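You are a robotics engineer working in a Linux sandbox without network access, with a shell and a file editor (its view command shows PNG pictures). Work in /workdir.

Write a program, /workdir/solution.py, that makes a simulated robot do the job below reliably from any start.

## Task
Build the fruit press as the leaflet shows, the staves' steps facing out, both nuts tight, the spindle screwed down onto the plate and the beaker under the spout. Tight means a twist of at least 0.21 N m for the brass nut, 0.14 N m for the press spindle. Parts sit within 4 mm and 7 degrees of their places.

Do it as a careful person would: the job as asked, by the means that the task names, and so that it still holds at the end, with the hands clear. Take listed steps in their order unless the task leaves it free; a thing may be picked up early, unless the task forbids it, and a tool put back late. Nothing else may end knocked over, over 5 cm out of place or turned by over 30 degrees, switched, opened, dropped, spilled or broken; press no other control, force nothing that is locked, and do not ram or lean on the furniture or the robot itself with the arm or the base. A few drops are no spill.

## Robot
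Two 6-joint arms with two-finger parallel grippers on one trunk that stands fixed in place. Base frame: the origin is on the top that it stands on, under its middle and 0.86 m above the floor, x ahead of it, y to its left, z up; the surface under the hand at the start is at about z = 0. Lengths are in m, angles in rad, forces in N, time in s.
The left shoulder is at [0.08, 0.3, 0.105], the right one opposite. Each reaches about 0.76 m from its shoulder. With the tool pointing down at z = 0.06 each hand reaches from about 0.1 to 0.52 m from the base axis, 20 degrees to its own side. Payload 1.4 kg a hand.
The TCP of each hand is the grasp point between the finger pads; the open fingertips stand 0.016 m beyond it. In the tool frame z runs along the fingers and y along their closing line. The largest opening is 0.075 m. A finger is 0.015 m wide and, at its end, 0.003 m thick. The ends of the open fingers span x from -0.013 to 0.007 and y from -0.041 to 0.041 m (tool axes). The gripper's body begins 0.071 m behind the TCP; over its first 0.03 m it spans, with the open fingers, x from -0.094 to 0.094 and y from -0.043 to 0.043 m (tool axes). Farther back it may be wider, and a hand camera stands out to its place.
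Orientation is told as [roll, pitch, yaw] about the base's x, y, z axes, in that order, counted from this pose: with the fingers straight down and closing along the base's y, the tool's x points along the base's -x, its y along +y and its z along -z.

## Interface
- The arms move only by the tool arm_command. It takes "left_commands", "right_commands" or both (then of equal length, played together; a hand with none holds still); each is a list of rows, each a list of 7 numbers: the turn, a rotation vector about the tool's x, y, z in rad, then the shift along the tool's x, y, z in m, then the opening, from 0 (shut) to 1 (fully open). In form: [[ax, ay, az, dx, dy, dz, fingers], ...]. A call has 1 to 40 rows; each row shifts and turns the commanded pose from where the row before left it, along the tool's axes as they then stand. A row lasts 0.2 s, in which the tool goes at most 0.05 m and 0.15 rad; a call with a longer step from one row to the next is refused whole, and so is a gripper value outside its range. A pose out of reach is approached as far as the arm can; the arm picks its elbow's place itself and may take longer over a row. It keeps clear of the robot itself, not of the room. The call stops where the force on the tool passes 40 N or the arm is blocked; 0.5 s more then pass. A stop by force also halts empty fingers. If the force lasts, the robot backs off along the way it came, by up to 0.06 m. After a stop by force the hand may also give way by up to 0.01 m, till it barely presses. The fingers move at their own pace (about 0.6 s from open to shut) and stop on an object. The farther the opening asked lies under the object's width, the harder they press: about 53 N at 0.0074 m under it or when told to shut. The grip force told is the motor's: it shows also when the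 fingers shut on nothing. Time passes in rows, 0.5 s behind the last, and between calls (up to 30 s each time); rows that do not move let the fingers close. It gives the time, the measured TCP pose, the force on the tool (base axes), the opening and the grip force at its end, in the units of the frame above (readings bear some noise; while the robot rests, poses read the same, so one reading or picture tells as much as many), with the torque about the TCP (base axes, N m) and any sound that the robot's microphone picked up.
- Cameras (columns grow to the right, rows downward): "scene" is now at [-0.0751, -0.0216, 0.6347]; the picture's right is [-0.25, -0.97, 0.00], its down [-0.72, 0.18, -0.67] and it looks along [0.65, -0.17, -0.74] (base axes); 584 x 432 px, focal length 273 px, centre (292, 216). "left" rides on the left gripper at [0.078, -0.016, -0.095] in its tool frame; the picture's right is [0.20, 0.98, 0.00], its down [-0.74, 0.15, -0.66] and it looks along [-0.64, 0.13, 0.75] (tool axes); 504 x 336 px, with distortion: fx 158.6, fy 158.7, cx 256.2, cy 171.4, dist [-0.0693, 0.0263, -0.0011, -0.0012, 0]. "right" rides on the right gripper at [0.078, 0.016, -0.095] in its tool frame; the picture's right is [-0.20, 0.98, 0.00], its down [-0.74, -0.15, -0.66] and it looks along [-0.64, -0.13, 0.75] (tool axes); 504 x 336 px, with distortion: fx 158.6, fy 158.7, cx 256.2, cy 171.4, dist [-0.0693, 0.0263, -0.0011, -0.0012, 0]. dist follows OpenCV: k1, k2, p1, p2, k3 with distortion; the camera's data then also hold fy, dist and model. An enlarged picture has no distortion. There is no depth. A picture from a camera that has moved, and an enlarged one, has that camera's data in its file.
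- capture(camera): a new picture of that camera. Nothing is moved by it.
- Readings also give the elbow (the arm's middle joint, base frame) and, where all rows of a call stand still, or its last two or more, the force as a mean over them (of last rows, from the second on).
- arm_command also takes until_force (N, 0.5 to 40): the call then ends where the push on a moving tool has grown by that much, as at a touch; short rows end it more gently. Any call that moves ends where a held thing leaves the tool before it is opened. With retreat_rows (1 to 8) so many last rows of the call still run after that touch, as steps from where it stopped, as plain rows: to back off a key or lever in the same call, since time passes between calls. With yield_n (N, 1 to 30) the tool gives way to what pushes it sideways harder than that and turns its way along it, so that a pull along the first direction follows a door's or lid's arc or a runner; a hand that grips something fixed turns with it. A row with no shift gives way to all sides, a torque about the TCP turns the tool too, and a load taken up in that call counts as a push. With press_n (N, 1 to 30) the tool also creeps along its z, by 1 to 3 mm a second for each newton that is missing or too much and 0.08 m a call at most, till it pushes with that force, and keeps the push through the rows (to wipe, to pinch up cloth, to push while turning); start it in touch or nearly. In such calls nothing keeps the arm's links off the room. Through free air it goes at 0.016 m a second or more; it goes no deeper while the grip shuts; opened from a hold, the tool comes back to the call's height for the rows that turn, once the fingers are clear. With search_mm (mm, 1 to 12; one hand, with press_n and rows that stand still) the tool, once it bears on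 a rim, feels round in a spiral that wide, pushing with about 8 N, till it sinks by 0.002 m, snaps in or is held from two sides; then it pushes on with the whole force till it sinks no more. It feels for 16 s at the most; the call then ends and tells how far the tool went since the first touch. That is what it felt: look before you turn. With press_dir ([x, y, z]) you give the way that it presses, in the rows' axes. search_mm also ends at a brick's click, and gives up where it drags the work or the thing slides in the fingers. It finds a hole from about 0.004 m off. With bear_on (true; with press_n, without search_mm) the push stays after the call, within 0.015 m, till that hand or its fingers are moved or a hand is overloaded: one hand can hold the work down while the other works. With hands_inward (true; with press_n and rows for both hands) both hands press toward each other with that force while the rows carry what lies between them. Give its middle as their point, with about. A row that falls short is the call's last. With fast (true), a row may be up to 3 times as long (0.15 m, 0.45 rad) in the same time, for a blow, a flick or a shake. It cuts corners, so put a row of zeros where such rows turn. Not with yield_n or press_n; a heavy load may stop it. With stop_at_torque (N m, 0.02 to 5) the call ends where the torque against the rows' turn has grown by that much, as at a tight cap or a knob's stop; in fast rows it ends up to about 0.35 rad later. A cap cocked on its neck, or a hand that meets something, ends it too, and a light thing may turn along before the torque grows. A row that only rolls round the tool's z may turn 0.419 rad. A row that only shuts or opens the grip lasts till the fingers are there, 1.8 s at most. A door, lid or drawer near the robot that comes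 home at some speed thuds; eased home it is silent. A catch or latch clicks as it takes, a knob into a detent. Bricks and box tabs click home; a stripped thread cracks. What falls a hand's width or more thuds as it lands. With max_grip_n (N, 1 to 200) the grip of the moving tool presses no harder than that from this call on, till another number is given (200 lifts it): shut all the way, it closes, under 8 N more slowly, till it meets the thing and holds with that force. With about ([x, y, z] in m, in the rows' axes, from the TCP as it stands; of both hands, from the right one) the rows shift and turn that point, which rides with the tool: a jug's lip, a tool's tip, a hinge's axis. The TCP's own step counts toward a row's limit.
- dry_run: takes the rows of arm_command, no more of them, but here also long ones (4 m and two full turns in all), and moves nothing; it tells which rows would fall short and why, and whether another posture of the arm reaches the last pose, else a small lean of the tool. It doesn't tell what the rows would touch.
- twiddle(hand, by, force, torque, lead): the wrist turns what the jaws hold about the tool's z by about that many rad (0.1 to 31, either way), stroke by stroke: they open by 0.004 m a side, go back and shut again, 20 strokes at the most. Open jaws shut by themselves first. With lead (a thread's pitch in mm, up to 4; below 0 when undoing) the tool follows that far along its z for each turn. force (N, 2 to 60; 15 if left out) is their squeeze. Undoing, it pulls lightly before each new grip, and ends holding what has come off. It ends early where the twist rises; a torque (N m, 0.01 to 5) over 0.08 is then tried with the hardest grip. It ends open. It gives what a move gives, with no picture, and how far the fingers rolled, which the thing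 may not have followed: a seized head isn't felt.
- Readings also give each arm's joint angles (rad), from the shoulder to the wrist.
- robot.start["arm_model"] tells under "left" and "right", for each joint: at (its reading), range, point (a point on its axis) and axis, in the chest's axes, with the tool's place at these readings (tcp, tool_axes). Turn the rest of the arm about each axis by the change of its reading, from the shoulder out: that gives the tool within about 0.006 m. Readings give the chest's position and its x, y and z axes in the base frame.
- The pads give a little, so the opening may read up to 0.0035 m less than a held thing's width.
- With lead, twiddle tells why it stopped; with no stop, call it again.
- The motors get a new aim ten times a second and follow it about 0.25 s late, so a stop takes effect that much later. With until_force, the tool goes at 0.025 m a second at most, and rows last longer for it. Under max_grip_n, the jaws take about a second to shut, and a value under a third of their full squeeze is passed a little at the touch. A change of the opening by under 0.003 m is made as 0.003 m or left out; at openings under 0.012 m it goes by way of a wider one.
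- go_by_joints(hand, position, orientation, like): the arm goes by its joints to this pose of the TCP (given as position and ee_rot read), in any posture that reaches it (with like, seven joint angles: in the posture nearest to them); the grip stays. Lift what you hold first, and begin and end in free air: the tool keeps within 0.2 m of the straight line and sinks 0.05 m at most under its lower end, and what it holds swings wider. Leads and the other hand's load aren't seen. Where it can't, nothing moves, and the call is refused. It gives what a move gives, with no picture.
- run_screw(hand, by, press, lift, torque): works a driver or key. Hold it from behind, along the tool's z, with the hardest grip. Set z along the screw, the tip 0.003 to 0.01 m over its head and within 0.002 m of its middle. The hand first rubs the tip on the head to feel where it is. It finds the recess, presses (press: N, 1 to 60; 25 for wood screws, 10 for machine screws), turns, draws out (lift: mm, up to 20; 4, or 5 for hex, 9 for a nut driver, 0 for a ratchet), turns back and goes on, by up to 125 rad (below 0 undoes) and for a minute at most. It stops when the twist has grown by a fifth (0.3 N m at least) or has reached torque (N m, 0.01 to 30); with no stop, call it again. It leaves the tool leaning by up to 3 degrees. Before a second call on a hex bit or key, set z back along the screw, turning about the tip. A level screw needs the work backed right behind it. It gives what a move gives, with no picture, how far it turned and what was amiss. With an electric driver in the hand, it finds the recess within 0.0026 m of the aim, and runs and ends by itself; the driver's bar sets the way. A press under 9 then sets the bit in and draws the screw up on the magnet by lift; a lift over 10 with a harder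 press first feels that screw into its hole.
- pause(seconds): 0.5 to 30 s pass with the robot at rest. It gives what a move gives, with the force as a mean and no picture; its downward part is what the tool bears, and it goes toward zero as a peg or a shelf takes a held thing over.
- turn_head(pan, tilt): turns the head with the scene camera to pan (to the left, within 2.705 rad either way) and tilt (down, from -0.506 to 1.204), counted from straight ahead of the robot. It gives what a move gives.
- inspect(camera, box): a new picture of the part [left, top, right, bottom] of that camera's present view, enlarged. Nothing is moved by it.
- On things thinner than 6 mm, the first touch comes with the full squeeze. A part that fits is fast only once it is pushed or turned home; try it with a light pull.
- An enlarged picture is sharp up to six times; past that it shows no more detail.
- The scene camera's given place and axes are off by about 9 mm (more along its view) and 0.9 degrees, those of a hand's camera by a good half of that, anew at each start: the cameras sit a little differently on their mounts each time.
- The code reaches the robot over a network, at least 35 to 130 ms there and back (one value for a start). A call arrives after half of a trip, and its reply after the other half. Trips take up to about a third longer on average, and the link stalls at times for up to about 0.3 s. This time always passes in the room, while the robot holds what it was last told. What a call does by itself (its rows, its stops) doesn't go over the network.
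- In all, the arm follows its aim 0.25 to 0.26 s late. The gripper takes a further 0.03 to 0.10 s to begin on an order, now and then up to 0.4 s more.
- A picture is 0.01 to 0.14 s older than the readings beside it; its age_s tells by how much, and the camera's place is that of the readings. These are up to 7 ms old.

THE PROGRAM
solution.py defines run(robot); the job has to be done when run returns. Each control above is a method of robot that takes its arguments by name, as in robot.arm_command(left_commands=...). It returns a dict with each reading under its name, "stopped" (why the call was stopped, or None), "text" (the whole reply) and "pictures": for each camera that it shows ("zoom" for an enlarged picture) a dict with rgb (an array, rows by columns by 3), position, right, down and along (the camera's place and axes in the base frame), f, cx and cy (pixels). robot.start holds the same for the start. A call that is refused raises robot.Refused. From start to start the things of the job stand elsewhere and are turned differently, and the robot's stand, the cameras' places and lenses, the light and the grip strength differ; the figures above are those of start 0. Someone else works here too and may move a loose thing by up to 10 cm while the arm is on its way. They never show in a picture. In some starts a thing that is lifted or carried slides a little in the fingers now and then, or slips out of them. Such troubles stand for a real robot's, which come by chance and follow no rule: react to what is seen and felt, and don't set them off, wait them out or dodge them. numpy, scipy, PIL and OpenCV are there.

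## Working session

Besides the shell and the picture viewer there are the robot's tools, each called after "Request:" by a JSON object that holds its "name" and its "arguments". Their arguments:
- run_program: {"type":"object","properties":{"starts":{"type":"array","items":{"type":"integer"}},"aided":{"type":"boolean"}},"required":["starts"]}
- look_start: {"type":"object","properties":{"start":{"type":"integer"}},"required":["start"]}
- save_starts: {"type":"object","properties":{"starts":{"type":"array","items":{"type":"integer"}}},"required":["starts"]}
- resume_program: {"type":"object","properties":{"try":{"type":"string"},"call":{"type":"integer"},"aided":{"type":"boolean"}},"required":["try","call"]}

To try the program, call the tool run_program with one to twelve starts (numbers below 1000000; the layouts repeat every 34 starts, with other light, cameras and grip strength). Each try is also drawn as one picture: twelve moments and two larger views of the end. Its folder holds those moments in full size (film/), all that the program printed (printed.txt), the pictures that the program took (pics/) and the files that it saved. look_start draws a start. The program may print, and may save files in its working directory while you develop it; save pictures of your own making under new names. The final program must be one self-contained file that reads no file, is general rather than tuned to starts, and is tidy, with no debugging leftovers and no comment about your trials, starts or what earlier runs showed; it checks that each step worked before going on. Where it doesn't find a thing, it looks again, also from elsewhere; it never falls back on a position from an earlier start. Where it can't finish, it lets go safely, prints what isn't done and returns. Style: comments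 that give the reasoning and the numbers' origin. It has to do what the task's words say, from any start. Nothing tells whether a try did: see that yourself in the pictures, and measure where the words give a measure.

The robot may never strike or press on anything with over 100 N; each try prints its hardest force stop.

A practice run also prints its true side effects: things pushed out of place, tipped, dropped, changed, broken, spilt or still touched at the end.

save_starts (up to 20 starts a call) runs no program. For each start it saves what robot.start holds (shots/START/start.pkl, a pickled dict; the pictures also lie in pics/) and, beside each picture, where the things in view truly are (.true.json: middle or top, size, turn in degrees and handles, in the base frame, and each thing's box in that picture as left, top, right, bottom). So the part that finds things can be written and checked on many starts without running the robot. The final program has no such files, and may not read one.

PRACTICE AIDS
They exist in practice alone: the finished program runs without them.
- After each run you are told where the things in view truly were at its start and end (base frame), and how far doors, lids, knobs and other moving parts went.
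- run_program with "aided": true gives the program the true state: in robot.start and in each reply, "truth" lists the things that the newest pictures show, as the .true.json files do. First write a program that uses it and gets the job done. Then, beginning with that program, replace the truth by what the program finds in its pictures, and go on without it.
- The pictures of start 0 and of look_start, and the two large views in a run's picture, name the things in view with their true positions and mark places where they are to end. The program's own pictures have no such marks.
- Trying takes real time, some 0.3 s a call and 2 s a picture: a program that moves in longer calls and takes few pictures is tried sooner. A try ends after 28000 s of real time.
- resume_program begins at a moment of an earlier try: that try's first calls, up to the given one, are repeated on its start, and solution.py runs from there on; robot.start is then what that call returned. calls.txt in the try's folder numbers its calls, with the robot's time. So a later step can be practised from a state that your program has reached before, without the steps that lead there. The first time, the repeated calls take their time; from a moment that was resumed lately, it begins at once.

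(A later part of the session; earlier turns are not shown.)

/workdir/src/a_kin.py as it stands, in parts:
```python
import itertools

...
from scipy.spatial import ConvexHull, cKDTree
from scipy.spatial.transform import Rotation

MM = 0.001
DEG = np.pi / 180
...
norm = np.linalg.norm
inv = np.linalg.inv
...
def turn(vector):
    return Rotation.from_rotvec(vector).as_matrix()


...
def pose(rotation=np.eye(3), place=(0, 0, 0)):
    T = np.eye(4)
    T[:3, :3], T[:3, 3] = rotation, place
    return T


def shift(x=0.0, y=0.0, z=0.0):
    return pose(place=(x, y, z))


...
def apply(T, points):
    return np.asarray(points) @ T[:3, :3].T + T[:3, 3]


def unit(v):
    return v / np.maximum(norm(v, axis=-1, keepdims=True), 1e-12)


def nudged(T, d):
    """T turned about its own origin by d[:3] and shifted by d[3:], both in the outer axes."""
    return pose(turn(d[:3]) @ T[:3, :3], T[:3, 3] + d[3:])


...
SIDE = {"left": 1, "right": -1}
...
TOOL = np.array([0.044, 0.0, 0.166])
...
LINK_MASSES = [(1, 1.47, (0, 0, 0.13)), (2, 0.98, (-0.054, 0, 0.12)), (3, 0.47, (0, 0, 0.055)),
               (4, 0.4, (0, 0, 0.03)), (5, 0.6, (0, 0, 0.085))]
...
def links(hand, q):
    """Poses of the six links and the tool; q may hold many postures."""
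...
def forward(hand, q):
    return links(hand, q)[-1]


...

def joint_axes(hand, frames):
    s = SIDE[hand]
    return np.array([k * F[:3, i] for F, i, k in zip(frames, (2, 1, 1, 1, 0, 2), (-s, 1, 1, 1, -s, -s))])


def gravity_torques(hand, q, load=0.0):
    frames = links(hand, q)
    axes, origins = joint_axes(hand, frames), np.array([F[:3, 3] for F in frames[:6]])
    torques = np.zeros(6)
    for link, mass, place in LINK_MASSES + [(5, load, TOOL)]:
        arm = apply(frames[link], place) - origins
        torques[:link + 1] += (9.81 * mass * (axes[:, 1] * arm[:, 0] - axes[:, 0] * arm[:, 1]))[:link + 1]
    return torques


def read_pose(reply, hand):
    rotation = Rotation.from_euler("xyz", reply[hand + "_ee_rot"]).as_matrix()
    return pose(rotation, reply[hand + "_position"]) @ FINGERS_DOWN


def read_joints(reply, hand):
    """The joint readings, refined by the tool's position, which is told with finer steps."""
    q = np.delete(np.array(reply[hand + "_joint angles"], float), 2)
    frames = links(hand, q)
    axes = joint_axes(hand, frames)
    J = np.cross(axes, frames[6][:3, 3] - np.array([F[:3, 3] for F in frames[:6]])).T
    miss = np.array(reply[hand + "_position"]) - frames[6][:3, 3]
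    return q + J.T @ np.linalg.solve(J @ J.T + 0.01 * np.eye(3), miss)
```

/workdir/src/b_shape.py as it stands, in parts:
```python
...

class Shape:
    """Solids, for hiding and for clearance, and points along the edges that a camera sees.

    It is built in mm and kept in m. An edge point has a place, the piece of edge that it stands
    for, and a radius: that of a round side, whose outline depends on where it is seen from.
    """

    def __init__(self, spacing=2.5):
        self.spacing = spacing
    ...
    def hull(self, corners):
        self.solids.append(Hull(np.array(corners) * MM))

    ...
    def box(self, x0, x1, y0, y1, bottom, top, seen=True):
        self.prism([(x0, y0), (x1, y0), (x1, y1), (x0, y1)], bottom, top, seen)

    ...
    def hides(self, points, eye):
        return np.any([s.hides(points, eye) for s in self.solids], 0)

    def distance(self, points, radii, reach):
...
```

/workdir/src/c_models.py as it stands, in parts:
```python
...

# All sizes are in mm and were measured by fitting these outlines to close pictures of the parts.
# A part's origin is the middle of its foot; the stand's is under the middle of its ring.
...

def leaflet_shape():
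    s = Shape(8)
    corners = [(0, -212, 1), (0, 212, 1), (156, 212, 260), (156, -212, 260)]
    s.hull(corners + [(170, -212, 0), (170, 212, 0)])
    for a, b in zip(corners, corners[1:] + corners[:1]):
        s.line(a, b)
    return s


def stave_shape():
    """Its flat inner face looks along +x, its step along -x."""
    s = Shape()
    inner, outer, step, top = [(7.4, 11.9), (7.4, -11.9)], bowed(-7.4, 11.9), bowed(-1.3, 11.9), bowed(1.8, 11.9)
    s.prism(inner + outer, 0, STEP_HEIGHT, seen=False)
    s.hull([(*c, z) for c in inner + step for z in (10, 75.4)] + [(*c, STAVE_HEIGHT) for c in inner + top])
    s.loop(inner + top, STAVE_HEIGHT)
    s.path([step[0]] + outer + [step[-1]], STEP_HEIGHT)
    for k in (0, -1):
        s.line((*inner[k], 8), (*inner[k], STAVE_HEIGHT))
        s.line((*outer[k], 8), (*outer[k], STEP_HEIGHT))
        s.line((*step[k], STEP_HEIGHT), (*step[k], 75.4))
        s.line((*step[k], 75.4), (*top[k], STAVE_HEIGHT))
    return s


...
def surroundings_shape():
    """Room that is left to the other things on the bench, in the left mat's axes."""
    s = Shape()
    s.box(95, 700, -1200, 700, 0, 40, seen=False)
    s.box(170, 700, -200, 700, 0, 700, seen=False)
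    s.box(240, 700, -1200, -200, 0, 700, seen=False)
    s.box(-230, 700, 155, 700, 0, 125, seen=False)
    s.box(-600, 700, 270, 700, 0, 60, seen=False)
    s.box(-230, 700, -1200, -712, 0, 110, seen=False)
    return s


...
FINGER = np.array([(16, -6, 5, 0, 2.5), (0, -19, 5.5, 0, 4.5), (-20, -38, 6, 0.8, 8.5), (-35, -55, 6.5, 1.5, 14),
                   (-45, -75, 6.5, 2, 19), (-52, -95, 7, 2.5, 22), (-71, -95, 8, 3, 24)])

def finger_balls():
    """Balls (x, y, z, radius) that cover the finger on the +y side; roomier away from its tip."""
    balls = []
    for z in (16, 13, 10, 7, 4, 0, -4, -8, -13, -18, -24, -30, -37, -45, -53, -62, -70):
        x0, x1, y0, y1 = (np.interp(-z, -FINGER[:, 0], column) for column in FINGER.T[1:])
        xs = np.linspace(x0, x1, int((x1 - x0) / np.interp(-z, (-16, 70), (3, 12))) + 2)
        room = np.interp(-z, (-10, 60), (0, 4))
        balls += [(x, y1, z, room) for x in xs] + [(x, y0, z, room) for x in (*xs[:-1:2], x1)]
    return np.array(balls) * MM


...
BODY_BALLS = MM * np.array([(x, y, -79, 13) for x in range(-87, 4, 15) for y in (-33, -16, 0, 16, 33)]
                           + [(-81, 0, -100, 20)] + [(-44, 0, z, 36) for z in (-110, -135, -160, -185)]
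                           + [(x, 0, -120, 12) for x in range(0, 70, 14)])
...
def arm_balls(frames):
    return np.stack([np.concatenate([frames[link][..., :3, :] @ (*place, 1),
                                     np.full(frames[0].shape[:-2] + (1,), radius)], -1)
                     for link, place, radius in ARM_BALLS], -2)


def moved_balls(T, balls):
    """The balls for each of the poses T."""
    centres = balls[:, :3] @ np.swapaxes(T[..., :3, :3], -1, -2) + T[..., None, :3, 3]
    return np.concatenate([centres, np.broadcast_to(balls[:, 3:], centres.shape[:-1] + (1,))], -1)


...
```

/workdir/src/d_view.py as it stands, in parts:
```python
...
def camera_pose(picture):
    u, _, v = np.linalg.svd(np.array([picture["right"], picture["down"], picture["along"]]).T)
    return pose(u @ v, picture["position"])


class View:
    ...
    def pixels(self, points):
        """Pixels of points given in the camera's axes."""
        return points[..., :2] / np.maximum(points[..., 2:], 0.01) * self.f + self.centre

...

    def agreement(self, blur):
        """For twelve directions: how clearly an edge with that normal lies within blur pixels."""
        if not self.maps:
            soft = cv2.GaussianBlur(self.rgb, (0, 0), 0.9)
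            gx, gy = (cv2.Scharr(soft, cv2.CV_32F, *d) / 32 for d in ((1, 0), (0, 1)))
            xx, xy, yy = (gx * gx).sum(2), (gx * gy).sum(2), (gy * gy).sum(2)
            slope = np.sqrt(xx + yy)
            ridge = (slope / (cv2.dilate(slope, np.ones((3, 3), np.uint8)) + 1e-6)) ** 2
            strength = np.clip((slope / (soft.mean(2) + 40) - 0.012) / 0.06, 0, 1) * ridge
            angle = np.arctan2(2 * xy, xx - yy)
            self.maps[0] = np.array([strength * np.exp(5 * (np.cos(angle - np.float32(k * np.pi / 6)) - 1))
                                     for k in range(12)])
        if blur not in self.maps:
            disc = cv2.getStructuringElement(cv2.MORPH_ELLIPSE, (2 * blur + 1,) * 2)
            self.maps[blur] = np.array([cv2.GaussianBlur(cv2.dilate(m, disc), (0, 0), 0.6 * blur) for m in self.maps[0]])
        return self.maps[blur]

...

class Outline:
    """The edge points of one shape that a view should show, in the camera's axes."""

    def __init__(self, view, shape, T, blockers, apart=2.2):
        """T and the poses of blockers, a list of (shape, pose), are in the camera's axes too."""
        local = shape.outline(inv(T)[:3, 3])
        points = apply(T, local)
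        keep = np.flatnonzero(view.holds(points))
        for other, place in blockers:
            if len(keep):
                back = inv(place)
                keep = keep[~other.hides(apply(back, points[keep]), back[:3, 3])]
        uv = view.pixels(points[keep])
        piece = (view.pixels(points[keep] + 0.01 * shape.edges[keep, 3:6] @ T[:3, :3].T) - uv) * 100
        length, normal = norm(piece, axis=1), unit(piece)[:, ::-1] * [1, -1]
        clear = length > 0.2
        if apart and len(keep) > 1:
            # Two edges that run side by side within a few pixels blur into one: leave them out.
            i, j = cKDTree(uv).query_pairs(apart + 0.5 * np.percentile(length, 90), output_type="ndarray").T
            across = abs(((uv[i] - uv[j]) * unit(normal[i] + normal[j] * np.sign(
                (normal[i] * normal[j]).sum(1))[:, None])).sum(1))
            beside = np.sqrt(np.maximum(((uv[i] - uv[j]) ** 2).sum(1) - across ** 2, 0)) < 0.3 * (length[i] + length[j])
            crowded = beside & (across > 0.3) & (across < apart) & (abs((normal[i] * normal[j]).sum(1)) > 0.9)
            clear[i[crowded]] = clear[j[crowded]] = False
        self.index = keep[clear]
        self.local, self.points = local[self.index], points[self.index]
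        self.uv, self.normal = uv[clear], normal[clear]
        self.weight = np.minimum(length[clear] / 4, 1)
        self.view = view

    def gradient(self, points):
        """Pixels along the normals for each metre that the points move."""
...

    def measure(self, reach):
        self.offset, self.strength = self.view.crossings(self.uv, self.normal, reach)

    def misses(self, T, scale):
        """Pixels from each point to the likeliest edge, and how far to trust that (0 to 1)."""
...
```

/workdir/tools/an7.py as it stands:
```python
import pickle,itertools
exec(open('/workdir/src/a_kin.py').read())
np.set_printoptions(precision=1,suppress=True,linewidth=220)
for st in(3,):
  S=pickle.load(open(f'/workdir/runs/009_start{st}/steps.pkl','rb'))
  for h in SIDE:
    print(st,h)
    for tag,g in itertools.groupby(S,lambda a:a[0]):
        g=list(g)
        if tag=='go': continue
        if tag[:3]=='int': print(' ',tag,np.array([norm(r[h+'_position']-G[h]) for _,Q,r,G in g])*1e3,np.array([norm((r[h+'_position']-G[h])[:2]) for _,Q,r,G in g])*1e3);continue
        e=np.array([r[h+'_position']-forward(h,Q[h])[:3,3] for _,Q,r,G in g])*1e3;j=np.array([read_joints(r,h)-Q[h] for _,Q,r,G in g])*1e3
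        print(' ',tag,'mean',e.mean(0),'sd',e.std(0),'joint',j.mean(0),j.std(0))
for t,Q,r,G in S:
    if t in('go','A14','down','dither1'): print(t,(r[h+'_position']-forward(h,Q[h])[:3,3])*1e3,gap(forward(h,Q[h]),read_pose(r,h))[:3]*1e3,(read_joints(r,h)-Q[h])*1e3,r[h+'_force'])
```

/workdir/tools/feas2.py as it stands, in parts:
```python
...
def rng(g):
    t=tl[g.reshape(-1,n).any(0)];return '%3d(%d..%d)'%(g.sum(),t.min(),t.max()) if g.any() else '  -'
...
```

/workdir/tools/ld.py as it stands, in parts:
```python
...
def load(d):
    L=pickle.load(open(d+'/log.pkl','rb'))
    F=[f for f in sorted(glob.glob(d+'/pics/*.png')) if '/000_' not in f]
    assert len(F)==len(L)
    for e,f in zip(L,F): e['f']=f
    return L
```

```bash
cd /workdir; export OMP_NUM_THREADS=1; timeout 60 python3 tools/an7.py
```

```text
3 left
  A14 mean [ 0.1  1.1 -3. ] sd [0.2 0.2 0.4] joint [ 1.4 10.4 -4.9  5.5  5.7 -6.9] [0.3 0.6 2.4 2.8 0.2 0. ]
  dither1 mean [ 0.   0.3 -1.7] sd [0.7 1.  1. ] joint [ 0.3  2.3  2.7 -0.9  1.7 -0.7] [2.8 4.2 6.8 3.2 1.7 2.7]
  dither2 mean [ 0.1  0.4 -0.3] sd [1.3 0.5 0.9] joint [ 0.5  3.3 -4.   2.7  2.4 -0.7] [1.8 3.4 5.3 1.8 1.  0.8]
  dither3 mean [ 0.2  0.3 -0.6] sd [0.9 0.4 0.8] joint [ 1.4  3.7 -3.8  3.   3.5 -0.5] [2.7 2.5 5.9 2.9 1.2 1.5]
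  still mean [ 0.5 -0.8 -1.8] sd [0.9 1.4 1.4] joint [ 3.4  5.6 -2.6  6.3  3.3  3.4] [2.5 3.7 3.9 4.  2.1 0.8]
  down mean [ 1.  -0.6 -1. ] sd [0.7 1.  2.3] joint [ 4.3  4.9 -3.7  3.9  4.7  7.2] [0.8 9.8 8.9 6.7 0.9 0.5]
  int0 [3.9 3.  2.4 2.3 0.7 1.  1.  1.2 1.1 0.8] [1.9 1.  0.3 0.3 0.6 0.2 0.2 0.7 0.3 0.1]
  int1 [4.4 0.7 0.7 0.9 1.  1.  0.9 0.9 0.6 1.5] [4.3 0.7 0.7 0.8 0.9 0.9 0.7 0.7 0.6 0.3]
3 right
  A14 mean [ 0.3 -0.4 -3.1] sd [0.3 0.3 1. ] joint [  3.   15.4 -12.4  13.9   5.9  -6.4] [0.6 0.7 4.  2.5 0.3 0.5]
  dither1 mean [-0.2  0.1 -1.1] sd [0.4 0.4 0.5] joint [ 0.4  0.3  3.1 -0.4  1.  -1.4] [1.6 2.8 3.6 3.3 1.4 1.4]
  dither2 mean [-0.6  0.9 -0.8] sd [0.9 0.7 1.4] joint [ 0.7 -2.8  5.4  0.   1.  -1.2] [2.4 3.8 7.7 3.1 0.7 1.2]
  dither3 mean [ 0.4 -0.3  0.4] sd [0.8 0.7 1. ] joint [ 1.1  2.2 -4.4  1.6  1.3 -0.7] [2.7 2.  4.7 2.9 0.9 2.4]
  still mean [ 0.6  0.9 -1.8] sd [0.5 1.4 1.2] joint [2.8 3.8 0.6 3.  0.8 3. ] [2.3 3.8 4.  1.7 2.7 1.5]
  down mean [ 0.5  0.3 -0.7] sd [0.7 1.  2.1] joint [ 2.3  5.5 -5.8  6.   2.1  2.2] [ 0.8 10.8  9.8  7.5  0.6  1. ]
  int0 [2.6 1.2 1.1 0.2 0.2 0.2 0.2 0.2 0.2 0.2] [2.6 1.1 1.  0.2 0.2 0.2 0.2 0.1 0.1 0.1]
  int1 [2.9 3.7 3.3 2.3 2.2 2.3 2.2 1.  0.9 1. ] [2.7 1.1 1.  0.1 0.5 0.5 0.2 0.3 0.3 0.3]
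go [0.3 1.1 0.2] [ 4.5  6.6 -0.4] [  1.7   9.1 -10.4   9.5  -3.3   2.9] [1.8, 0.7, 1.5]
go [-1.7  2.4 -1.2] [-6.6  8.5  8.7] [ 4.5 -9.7 13.  -0.2  7.2 -9. ] [-1.9, 1.6, -1.1]
A14 [ 0.1 -0.3 -3.9] [ 7.7 17.1  5.8] [  3.   15.6 -10.3  14.    6.   -7.1] [1.3, -2.0, 2.3]
A14 [ 0.1 -0.7 -2.8] [ 7.2 15.   6.6] [  2.1  15.7 -14.1  15.1   5.5  -6.9] [0.5, -1.5, 1.4]
A14 [ 0.9 -0.8 -3.6] [ 7.2 15.   4.6] [  3.6  16.  -10.7  10.4   5.8  -6. ] [1.5, -2.8, 2.7]
A14 [ 0.2  0.  -4. ] [ 9.9 16.7  6.2] [ 3.5 14.  -7.6 12.4  5.8 -5.9] [1.3, -2.0, 1.4]
A14 [ 0.2 -0.6 -1.4] [ 5.5 13.6  5. ] [  2.8  15.5 -19.2  17.8   6.3  -6.1] [0.8, -1.4, 1.6]
dither1 [-0.4 -0.2 -1.8] [3.8 5.8 1. ] [ 0.2  3.9 -0.2  3.4  2.2 -3.4] [0.5, -0.1, 0.8]
dither1 [-0.7  0.3 -0.6] [-0.1  2.6 -1.1] [-0.3 -1.7  3.4  0.6  1.5 -0.1] [-0.3, 1.1, -0.3]
dither1 [ 0.3  0.4 -0.7] [0.6 0.1 1. ] [ 1.5 -2.1  5.5 -3.6  0.7 -0.6] [-0.2, 0.7, -0.6]
dither1 [ 0.3  0.6 -1.5] [-0.7  2.2 -0.4] [ 2.5 -2.2  8.1 -4.9  2.2 -0.3] [-0.8, 0.2, -1.3]
dither1 [-0.4 -0.6 -0.8] [2.1 1.9 0.2] [-2.1  3.3 -1.6  2.3 -1.5 -2.8] [1.0, -1.0, 0.9]
down [-0.4  1.   1.3] [-8.2 -5.2 -0.9] [  1.3 -14.   15.6 -12.4   1.8   3.1] [-1.0, 1.5, -2.3]
down [-0.3  1.2  4.3] [-8.2 -5.2 -0.9] [ 2.2 -5.8 -8.8  3.9  2.3  2.9] [0.0, 0.3, 1.0]
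down [-0.2  1.   0.6] [ 2.1  3.1 -1.2] [ 1.7  1.3 -5.8  7.6  1.8  3.1] [1.1, -1.8, 2.1]
down [ 0.3  0.1 -1.2] [ 7.2  7.3 -1.4] [  1.6   9.1 -10.   10.6   1.9   1. ] [0.4, -2.0, 0.6]
down [ 1.2 -1.4 -2.4] [ 9.9  9.  -0.7] [  1.   15.6 -13.2   9.4   2.    1.1] [1.2, -1.6, 2.3]
down [ 0.8 -0.5 -2.4] [ 7.9  8.5 -1.8] [ 1.5 12.1 -8.8  8.8  1.8  1.1] [2.3, -2.4, 2.4]
down [ 1.1 -0.8 -2.2] [ 8.9  8.7 -1.8] [  1.6  14.5 -12.5  10.2   1.7   1.1] [0.7, -1.7, 1.6]
down [ 1.4 -0.3 -2.5] [ 8.4  6.7 -1. ] [ 3.  12.6 -8.5  7.6  2.   3. ] [1.0, -2.4, 2.6]
down [ 1.4 -0.9 -1.7] [ 7.9  8.5 -1.8] [  2.4  15.1 -14.9  10.5   2.3   1. ] [0.8, -1.5, 1.6]
down [ 0.5  0.1 -2.6] [ 9.9  9.  -1.7] [ 1.9 10.9 -6.8  9.6  1.7  1. ] [-0.4, 0.7, -0.2]
down [ 0.7 -0.2 -1.9] [ 8.2  7.6 -1.4] [ 1.7 11.2 -9.3  9.6  1.7  1.1] [1.3, -1.9, 1.8]
down [-0.6  2.3  0.9] [-10.6  -7.7  -0.1] [  3.8 -22.3  28.2 -19.1   3.7   3.1] [-2.1, 1.5, -2.7]
down [-0.9  2.6  3.9] [-10.1  -5.7  -0.9] [  3.7 -14.2   3.6  -1.1   3.7   3.1] [-0.8, -0.6, 0.3]
down [-0.7  2.2  2.6] [-4.  -1.3 -1.1] [ 2.8 -6.7 -2.5  5.5  2.   3. ] [0.1, -1.3, 1.8]
down [0.4 1.  1.1] [-0.6  1.5 -0.9] [ 3.1  1.8 -7.9  6.9  2.   3. ] [-0.3, -0.2, 0.3]
down [ 0.9  0.4 -2. ] [ 6.2  7.1 -0.4] [ 3.1  7.7 -4.3  6.2  2.   3. ] [0.7, -2.1, 1.2]
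down [ 1.  -0.4 -1.7] [ 8.2  7.6 -0.4] [  2.2  12.7 -12.4  10.8   2.4   3. ] [0.9, -2.4, 1.8]
down [ 1.1 -0.2 -1.5] [ 8.2  7.6 -0.4] [  2.3  12.6 -12.7  11.2   1.6   3.2] [1.0, -2.2, 1.7]
down [ 1.   0.2 -2.2] [ 8.2  7.6 -0.4] [ 3.1 10.1 -6.9  8.2  2.1  3. ] [-0.8, -0.1, 1.0]
down [ 1.  -0.3 -1.7] [ 9.6  9.9 -2.1] [  2.3  12.9 -12.2  10.9   2.2   3. ] [1.5, -2.0, 2.1]
down [ 0.8 -0.3 -2.6] [ 9.6  9.9 -2.1] [ 2.2 11.4 -7.1  7.9  2.4  0.9] [1.3, -1.2, 1.1]
down [ 1.  -0.3 -1.7] [ 8.2  7.6 -1.4] [  2.1  12.1 -11.1   9.8   1.5   1.1] [0.4, -1.6, 0.1]
```

```bash
cd /workdir; export OMP_NUM_THREADS=1
python3 - <<'E'
s=open('/workdir/src/d_view.py').read()
i=s.index('    def agreement(self, blur)');j=s.index('class Outline')
s=s[:i]+'''    def agreement(self, level):
        """For twelve directions: how clearly such an edge lies near, in the picture halved level times."""
        if level not in self.maps:
            small = self.rgb
            for _ in range(level):
                small = cv2.pyrDown(small)
            soft = cv2.GaussianBlur(small, (0, 0), 0.5 if level else 0.8)
            gx, gy = (cv2.Scharr(soft, cv2.CV_32F, *d) / 32 for d in ((1, 0), (0, 1)))
            xx, xy, yy = (gx * gx).sum(2), (gx * gy).sum(2), (gy * gy).sum(2)
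            slope, block = np.sqrt(xx + yy), np.ones((3, 3), np.uint8)
            ridge = (slope / (cv2.dilate(slope, block) + 1e-6)) ** 2
            strength = np.clip((slope / (soft.mean(2) + 40) - 0.015) / 0.08, 0, 1) * ridge
            angle = np.arctan2(2 * xy, xx - yy)
            maps = [strength * np.exp(5 * (np.cos(angle - np.float32(k * np.pi / 6)) - 1)) for k in range(12)]
            maps = np.array([cv2.GaussianBlur(cv2.dilate(m, block), (0, 0), 0.9) for m in maps])
            # Clutter has edges of all directions, and should not count for any.
            self.maps[level] = maps - maps.mean(0)
        return self.maps[level]

    def match(self, uv, along, slack):
        """Agreement with edge points at these pixels, which may be off by slack pixels; 0 outside."""
        level = int(np.clip(np.rint(np.log2(slack / 2)), 0, 4))
        maps = self.agreement(level)
        k = np.rint(np.arctan2(along[..., 1], along[..., 0]) * (12 / np.pi) + 6).astype(int) % 12
        u, v = np.moveaxis(np.rint(uv / 2 ** level).astype(int), -1, 0)
        cu, cv = u.clip(0, maps.shape[2] - 1), v.clip(0, maps.shape[1] - 1)
        return maps[k, cv, cu] * ((u == cu) & (v == cv))


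'''+s[j:]
s=s.replace('''        self.view = view

''','''        self.along = unit(shape.edges[self.index, 3:6])
        self.view, self.pose = view, T
        self.zoom = view.f / np.median(self.points[:, 2]) if len(self.index) else 0.0

    def scores(self, poses, slack, most=100):
        """Mean agreement with the picture for each of many poses, allowing for slack in m."""
        share = np.cumsum(self.weight)
        some = np.searchsorted(share, (np.arange(most) + 0.5) / most * share[-1])
        turns = np.swapaxes(poses[:, :3, :3], 1, 2).astype(np.float32)
        points = self.local[some].astype(np.float32) @ turns + poses[:, None, :3, 3].astype(np.float32)
        along = self.along[some].astype(np.float32) @ turns
        along = along[..., :2] * points[..., 2:] - points[..., :2] * along[..., 2:]
        return self.view.match(self.view.pixels(points), along, slack * self.zoom).mean(1)

''')
open('/workdir/src/d_view.py','w').write(s)
s=open('/workdir/src/a_kin.py').read()
s=s.replace('''    return pose(turn(d[:3]) @ T[:3, :3], T[:3, 3] + d[3:])''','''    return pose(turn(d[..., :3]) @ T[:3, :3], T[:3, 3] + d[..., 3:])''')
s=s.replace('''    T = np.eye(4)
    T[:3, :3], T[:3, 3] = rotation, place
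    return T''','''    """A pose as a 4 x 4 matrix; many of them for many rotations or places."""
    T = np.zeros(np.broadcast_shapes(np.shape(rotation)[:-2], np.shape(place)[:-1]) + (4, 4))
    T[..., :3, :3], T[..., :3, 3], T[..., 3, 3] = rotation, place, 1
    return T''')
s=s.replace('''def gravity_torques''','''def arm_jacobian(hand, frames):
    """The tool's nudge for a turn of each joint."""
    axes = joint_axes(hand, frames)
    return np.c_[axes, np.cross(axes, frames[6][:3, 3] - np.array([F[:3, 3] for F in frames[:6]]))].T


def gravity_torques''').replace('''    axes = joint_axes(hand, frames)
    J = np.cross(axes, frames[6][:3, 3] - np.array([F[:3, 3] for F in frames[:6]])).T
''','''    J = arm_jacobian(hand, frames)[3:]
''')
i=s.index('def joint_axes');j=s.index('def arm_jacobian');k=s.index('def gravity_torques');l=s.index('def read_pose')
s=s[:i]+'''def joint_axes(hand, frames):
    s = SIDE[hand]
    return np.array([k * F[..., :3, i] for F, i, k in zip(frames, (2, 1, 1, 1, 0, 2), (-s, 1, 1, 1, -s, -s))])


'''+s[j:k]+'''def gravity_torques(hand, q, load=0.0):
    frames = links(hand, q)
    axes, origins = joint_axes(hand, frames), np.array([F[..., :3, 3] for F in frames[:6]])
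    torques = np.zeros(axes.shape[:-1])
    for link, mass, place in LINK_MASSES + [(5, load, TOOL)]:
        arm = frames[link][..., :3, :] @ (*place, 1) - origins
        torques[:link + 1] += 9.81 * mass * (axes[..., 1] * arm[..., 0] - axes[..., 0] * arm[..., 1])[:link + 1]
    return np.moveaxis(torques, 0, -1)


'''+s[l:]
open('/workdir/src/a_kin.py','w').write(s.rstrip()+'\n\n\n')
s=open('/workdir/src/b_shape.py').read()
s=s.replace('''        return np.any([s.hides(points, eye) for s in self.solids], 0)
''','''        hidden = np.zeros(len(points), bool)
        corners = self.corners()
        if Balls(np.r_[corners.mean(0), norm(corners[-1] - corners[0]) / 2][None]).hides(points, eye).any():
            for s in self.solids:
                hidden |= s.hides(points, eye)
        return hidden
''').replace('''class Shape:''','''class Balls:
    """A solid made of balls, each given by x, y, z and radius."""

    def __init__(self, balls):
        self.centres, self.radii = balls[:, :3], balls[:, 3]
        self.low, self.high = (self.centres - balls[:, 3:]).min(0), (self.centres + balls[:, 3:]).max(0)

    def distance(self, points):
        return (cdist(points, self.centres) - self.radii).min(1)

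    def hides(self, points, eye):
        rays, centres = points - eye, self.centres - eye
        ahead = unit(rays) @ centres.T
        nearest = np.clip(ahead, 0, norm(rays, axis=1, keepdims=True))
        return ((centres ** 2).sum(1) - 2 * ahead * nearest + nearest ** 2 < self.radii ** 2).any(1)


class Shape:''')
open('/workdir/src/b_shape.py','w').write(s)
s=open('/workdir/src/a_kin.py').read()
s=s.replace('from scipy.spatial.transform','from scipy.spatial.distance import cdist\nfrom scipy.spatial.transform')
open('/workdir/src/a_kin.py','w').write(s)
s=open('/workdir/src/c_models.py').read()
s=s.replace('''def finger_balls():''','''def finger_shape(side):
    s = Shape()
    for a, b in zip(FINGER, FINGER[1:]):
        s.hull([(x, side * y, z) for z, x0, x1, y0, y1 in (a, b) for x in (x0, x1) for y in (y0, y1)])
    return s


def palm_shape():
    s = Shape()
    s.box(-95, 9, -58, 58, -88, -62, seen=False)
    return s


def finger_balls():''')
i=s.index('def leaflet_shape');j=s.index('def stave_shape')
s=s[:i]+s[j:]
s=s.replace('''    s.box(95, 700, -1200, 700, 0, 40, seen=False)
''','''    s.hull([(x, y, z) for x, z in ((76, 0), (232, 262), (250, 0)) for y in (-630, -192)])
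    s.box(95, 700, -1200, 700, 0, 40, seen=False)
''').replace('Room that is left to the other things on the bench','Room that is left to the leaflet and the other things on the bench')
open('/workdir/src/c_models.py','w').write(s)
E
cat > src/e_world.py <<'E'
# ---------------------------------------------------------------- what is known, and how surely

def spread(turn_degrees, shift_mm):
    """Standard deviations of a nudge; each of the two is one number or three."""
    return np.r_[np.broadcast_to(turn_degrees, 3) * DEG, np.broadcast_to(shift_mm, 3) * MM]


def carried(J, lever):
    """The Jacobian of a nudge, moved to a point that rides along at that lever."""
    return np.r_[J[:3], J[3:] + np.cross(J[:3].T, lever).T]


def both(R):
    return np.kron(np.eye(2), R)


class Belief:
    """A Kalman filter over the errors of the arms and cameras and over the poses of the things."""

    def __init__(self):
        self.frames = []
        self.P = np.zeros((0, 0))
        self.rng = np.random.default_rng(0)

    def add(self, frame, sigma):
        frame.where = slice(len(self.P), len(self.P) + len(sigma))
        self.frames.append(frame)
        self.P = np.pad(self.P, (0, len(sigma)))
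        self.P[frame.where, frame.where] = np.diag(np.square(sigma))

    def move(self, step):
        for frame in self.frames:
            frame.move(step[frame.where])

    def saved(self):
        return self.P.copy(), [(frame.value, frame.parent) for frame in self.frames]

    def restore(self, saved):
        self.P = saved[0].copy()
        for frame, state in zip(self.frames, saved[1]):
            frame.value, frame.parent = state

    def tell(self, A, miss, sigma):
        """Take in that A times the state is off by miss, give or take sigma."""
        gain = self.P @ A.T @ inv(A @ self.P @ A.T + np.diag(np.square(sigma)))
        self.move(gain @ miss)
        self.P -= gain @ A @ self.P

    def sights(self, views, things, apart=2.2):
        """Outline, Jacobian and thing for each thing that a view shows enough of."""
        solids = [solid for frame in self.frames for solid in frame.solids()]
        sights = []
        for view in views:
            back = inv(view.camera.pose)
            blockers = [(shape, back @ T) for shape, T in solids]
            for thing in things:
                outline = Outline(view, thing.shape, back @ thing.pose, blockers, apart)
                if outline.weight.sum() > 3:
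                    sights.append((outline, thing.jacobian_from(view.camera), thing))
        return sights

    def doubt(self, outline, A):
        """How far, in m, the outline may be off across its edges."""
        J = outline.jacobian(outline.pose)
        return np.sqrt(((J @ (A @ self.P @ A.T)) * J).sum(1).mean()) / outline.zoom

    def hunt(self, sights):
        """Try thousands of likely states, ever closer round the best; gives the step to that one."""
        A = max(sights, key=lambda s: s[0].weight.sum() * self.doubt(s[0], s[1]))[1]
        root = np.linalg.cholesky(A @ self.P @ A.T + 1e-14 * np.eye(6))
        steps = self.P @ A.T @ inv(root).T
        weights = np.sqrt([outline.weight.sum() for outline, _, _ in sights])
        weights /= weights.sum()
        slack = 0.8 * weights @ [self.doubt(outline, A) for outline, A, _ in sights]
        tries = self.rng.normal(size=(1500, 6)) * self.rng.uniform(0.3, 1.6, (1500, 1))
        for width in (0.4, 0.28, 0.18, 0.1, 0.06, 0.0):
            score = -0.003 * (tries ** 2).sum(1)
            for (outline, A, _), weight in zip(sights, weights):
                poses = nudged(outline.pose, tries @ (A @ steps).T)
                score += weight * outline.scores(poses, max(slack, 0.5 * MM), int(160 * weight) + 5)
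            best = tries[np.argsort(-score)[:30]]
            tries = np.r_[best, np.repeat(best, 20, 0) + width * self.rng.normal(size=(600, 6))]
            slack *= 0.62
        return steps @ best[:5].mean(0) if best[:5].std(0).max() < 0.5 else steps @ best[0]

    def fit(self, views, things):
        """Lay the things' outlines onto the views' edges. Gives, for each thing that shows, the
        share of its outline that has an edge under it and the length of that outline."""
        sights = self.sights(views, things)
        if not sights:
            return {}
        doubt = np.average([self.doubt(o, A) for o, A, _ in sights], weights=[o.weight.sum() for o, _, _ in sights])
        total = np.zeros(len(self.P))
        if doubt > 0.9 * MM:
            total = self.hunt(self.sights(views, things, 0))
            self.move(total)
        for scales in ((3.0, 3.0, 2.2, 1.6), (1.6, 1.2, 1.0, 1.0)):
            sights = self.sights(views, things) if total.any() else sights
            for outline, _, _ in sights:
                outline.measure(int(2.5 * scales[0] * outline.blur() + 1.5))
            step = np.zeros(len(self.P))
            for scale in scales:
                H, pull, support = np.zeros_like(self.P), np.zeros(len(self.P)), {}
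                for outline, A, thing in sights:
                    T = nudged(outline.pose, A @ step)
                    miss, trust = outline.misses(T, scale * outline.blur())
                    w = trust * outline.weight
                    support[thing] = support.get(thing, 0) + np.array([w.sum(), outline.weight.sum()])
                    # Neighbouring points share their errors, so a whole outline counts as a few dozen.
                    w = w / (1 + w.sum() / 40) / (0.5 * scale * outline.blur() * thing.roughness) ** 2
                    J = outline.jacobian(T)
                    H += A.T @ (J.T @ (J * w[:, None])) @ A
                    pull += A.T @ (J.T @ (w * miss))
                after = np.linalg.solve(np.eye(len(H)) + self.P @ H, self.P)
                step = after @ (pull + H @ (total + step)) - total
            self.move(step)
            total += step
        self.P = (after + after.T) / 2
        return {thing: (found / length, length) for thing, (found, length) in support.items()}


class Frame:
    """An uncertain pose in the axes of a parent, which is another frame or, if None, the base."""

    def __init__(self, belief, parent, local, sigma):
        self.belief, self.parent, self.value = belief, parent, local
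        belief.add(self, sigma)

    @property
    def pose(self):
        return self.parent.pose @ self.value if self.parent else self.value

    def move(self, step):
        self.value = nudged(self.value, step)

    def solids(self):
        return []

    def jacobian(self):
        if not self.parent:
            J, axes = np.zeros((6, len(self.belief.P))), np.eye(3)
        else:
            axes = self.parent.pose[:3, :3]
            J = carried(self.parent.jacobian(), axes @ self.value[:3, 3])
        J[:, self.where] = both(axes)
        return J

    def jacobian_from(self, other):
        """How this frame is nudged, as seen from the other, when the state changes."""
        if not other:
            return self.jacobian()
        T = other.pose
        return both(T[:3, :3].T) @ (self.jacobian() - carried(other.jacobian(), self.pose[:3, 3] - T[:3, 3]))

    def loosen(self, sigma, axes=np.eye(3)):
        """It may have moved by so much about and along axes that are given in the base frame."""
        R = both(self.parent.pose[:3, :3].T @ axes if self.parent else axes)
        self.belief.P[self.where, self.where] += R @ np.diag(np.square(sigma)) @ R.T

    def put(self, parent, local, sigma, axes=np.eye(3)):
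        self.parent, self.value = parent, local
        self.belief.P[self.where] = self.belief.P[:, self.where] = 0
        self.loosen(sigma, axes)

    def hand_to(self, parent):
        """From now on it rides with that parent."""
        F = np.eye(len(self.belief.P))
        F[self.where] = self.jacobian_from(parent)
        self.belief.P = F @ self.belief.P @ F.T
        self.parent, self.value = parent, inv(parent.pose) @ self.pose if parent else self.pose


class Thing(Frame):
    def __init__(self, belief, name, shape, roughness=1.0):
        super().__init__(belief, None, np.eye(4), np.zeros(6))
        self.name, self.shape, self.roughness = name, shape, roughness
        self.found = False

    def put(self, parent, local, sigma, axes=np.eye(3)):
        super().put(parent, local, sigma, axes)
        self.found = True

    def solids(self):
        return [(self.shape, self.pose)] if self.found else []

    def corners(self):
        return apply(self.pose, self.shape.corners())


# A joint truly stands at its reading plus an offset, a sag for each N m of weight on it, and
# some play that changes as it moves.
OFFSET = np.full(6, 1.8) * DEG
SAG, SAG_SPREAD = np.array([0, 0.05, 0.05, 0.3, 0.8, 0]) * DEG, np.array([0, 0.05, 0.08, 0.25, 0.5, 0]) * DEG
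PLAY = np.array([0.08, 0.08, 0.1, 0.12, 0.15, 0.2]) * DEG


class Arm(Frame):
    """The frame of a tool as it truly lies. Postures are true joint angles unless called readings."""

    def __init__(self, belief, hand, start):
        super().__init__(belief, None, np.r_[np.zeros(6), SAG, np.zeros(6)], np.r_[OFFSET, SAG_SPREAD, PLAY])
        self.hand, self.readings = hand, read_joints(start, hand)
        self.mount = inv(forward(hand, self.readings)) @ camera_pose(start["pictures"][hand])
        self.camera = Frame(belief, self, self.mount, spread(0.7, 4))
        self.fingers = {side: Thing(belief, "finger", finger_shape(side)) for side in (1, -1)}
        self.palm = palm_shape()
        self.read(start)

    def read(self, reply):
        self.moved_to(read_joints(reply, self.hand))
        self.width = reply[self.hand + "_width"]
        for side, finger in self.fingers.items():
            finger.put(self, shift(y=side * self.width / 2), spread(0.01, (0.05, 0.3, 0.05)), self.pose[:3, :3])

    def moved_to(self, readings):
        kept = np.exp(-norm(readings - self.readings) / 0.25)
        play, P = slice(self.where.stop - 6, self.where.stop), self.belief.P
        P[play] *= kept
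        P[:, play] *= kept
        P[play, play] += np.diag(PLAY ** 2) * (1 - kept ** 2)
        self.value = np.r_[self.value[:12], self.value[12:] * kept]
        self.readings, self.torques = readings, gravity_torques(self.hand, readings)

    def error(self, torques):
        return self.value[:6] + self.value[6:12] * torques + self.value[12:]

    def readings_at(self, postures):
        return postures - self.error(gravity_torques(self.hand, postures - self.error(self.torques)))

    @property
    def posture(self):
        return self.readings + self.error(self.torques)

    @property
    def frames(self):
        return remembered_links(self.hand, tuple(self.posture))

    @property
    def pose(self):
        return self.frames[6]

    def move(self, step):
        self.value = self.value + step

    def jacobian(self):
        J, by_joint = np.zeros((6, len(self.belief.P))), arm_jacobian(self.hand, self.frames)
        J[:, self.where] = np.c_[by_joint, by_joint * self.torques, by_joint]
        return J

    def solids(self):
        motor = moved_balls(self.pose, BODY_BALLS[BODY_BALLS[:, 3] > 0.03])
        return [(self.palm, self.pose), (ball_shape(np.r_[arm_balls(self.frames), motor]), np.eye(4))]


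@functools.lru_cache(16)
def remembered_links(hand, q):
    return links(hand, q)


def ball_shape(balls):
    shape = Shape()
    shape.solids.append(Balls(balls))
    return shape


E
sed -i 's/^import itertools/import functools\nimport itertools/' src/a_kin.py
python3 - <<'E'
s=open('/workdir/src/d_view.py').read()
s=s.replace('''    def measure(self, reach):''','''    def blur(self):
        """Pixels by which a well placed outline may miss an edge: from the picture or from the model."""
        return np.hypot(0.7, 0.4 * MM * self.zoom)

    def measure(self, reach):''')
open('/workdir/src/d_view.py','w').write(s.rstrip()+'\n\n\n')
E
cat runs/006_start3/pics/040*.json runs/006_start3/pics/041*.json | head -c 1200; ls runs/006_start1/pics | tr '\n' ' '; python3 -c "
import pickle;s=pickle.load(open('shots/3/start.pkl','rb'));print({k:v for k,v in s['pictures']['left'].items() if k!='rgb'});print(s.keys())"
```

```text
{"position": [0.2381, 0.3517, 0.3311], "right": [0.706, 0.4735, 0.5267], "down": [0.2274, -0.8559, 0.4646], "along": [0.6707, -0.2082, -0.7119], "f": 149.6, "cx": 253.8, "cy": 168.6, "age_s": 0.038}000_left.json 000_left.png 000_right.json 000_right.png 000_scene.json 000_scene.png 007_scene.json 007_scene.png 008_zoom.json 008_zoom.png 009_zoom.json 009_zoom.png 010_zoom.json 010_zoom.png 011_zoom.json 011_zoom.png 012_zoom.json 012_zoom.png 013_zoom.json 013_zoom.png 014_zoom.json 014_zoom.png 015_zoom.json 015_zoom.png 016_zoom.json 016_zoom.png 017_zoom.json 017_zoom.png 018_zoom.json 018_zoom.png 019_zoom.json 019_zoom.png {'position': array([0.3212, 0.2799, 0.207 ]), 'right': array([-0.2045,  0.9788, -0.0035]), 'down': array([0.7439, 0.1577, 0.6494]), 'along': array([ 0.6363,  0.1303, -0.7604]), 'f': 158.6, 'cx': 256.2, 'cy': 171.4, 'fy': 158.7,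 'dist': array([-0.0693,  0.0263, -0.0011, -0.0012,  0.    ]), 'model': 'radial', 'age_s': 0.034}
dict_keys(['stopped', 'text', 'time', 'left_position', 'left_ee_rot', 'left_force', 'left_wrist_torque', 'left_width', 'left_gripper_force', 'left_joint angles', 'left_elbow', 'right_position', 'right_ee_rot', 'right_force', 'right_wrist_torque', 'right_width', 'right_gripper_force', 'right_joint angles', 'right_elbow', 'chest position', 'chest axes', 'head pan, tilt', 'pictures', 'arm_model'])cat: 'runs/006_start3/pics/040*.json': No such file or directory
```

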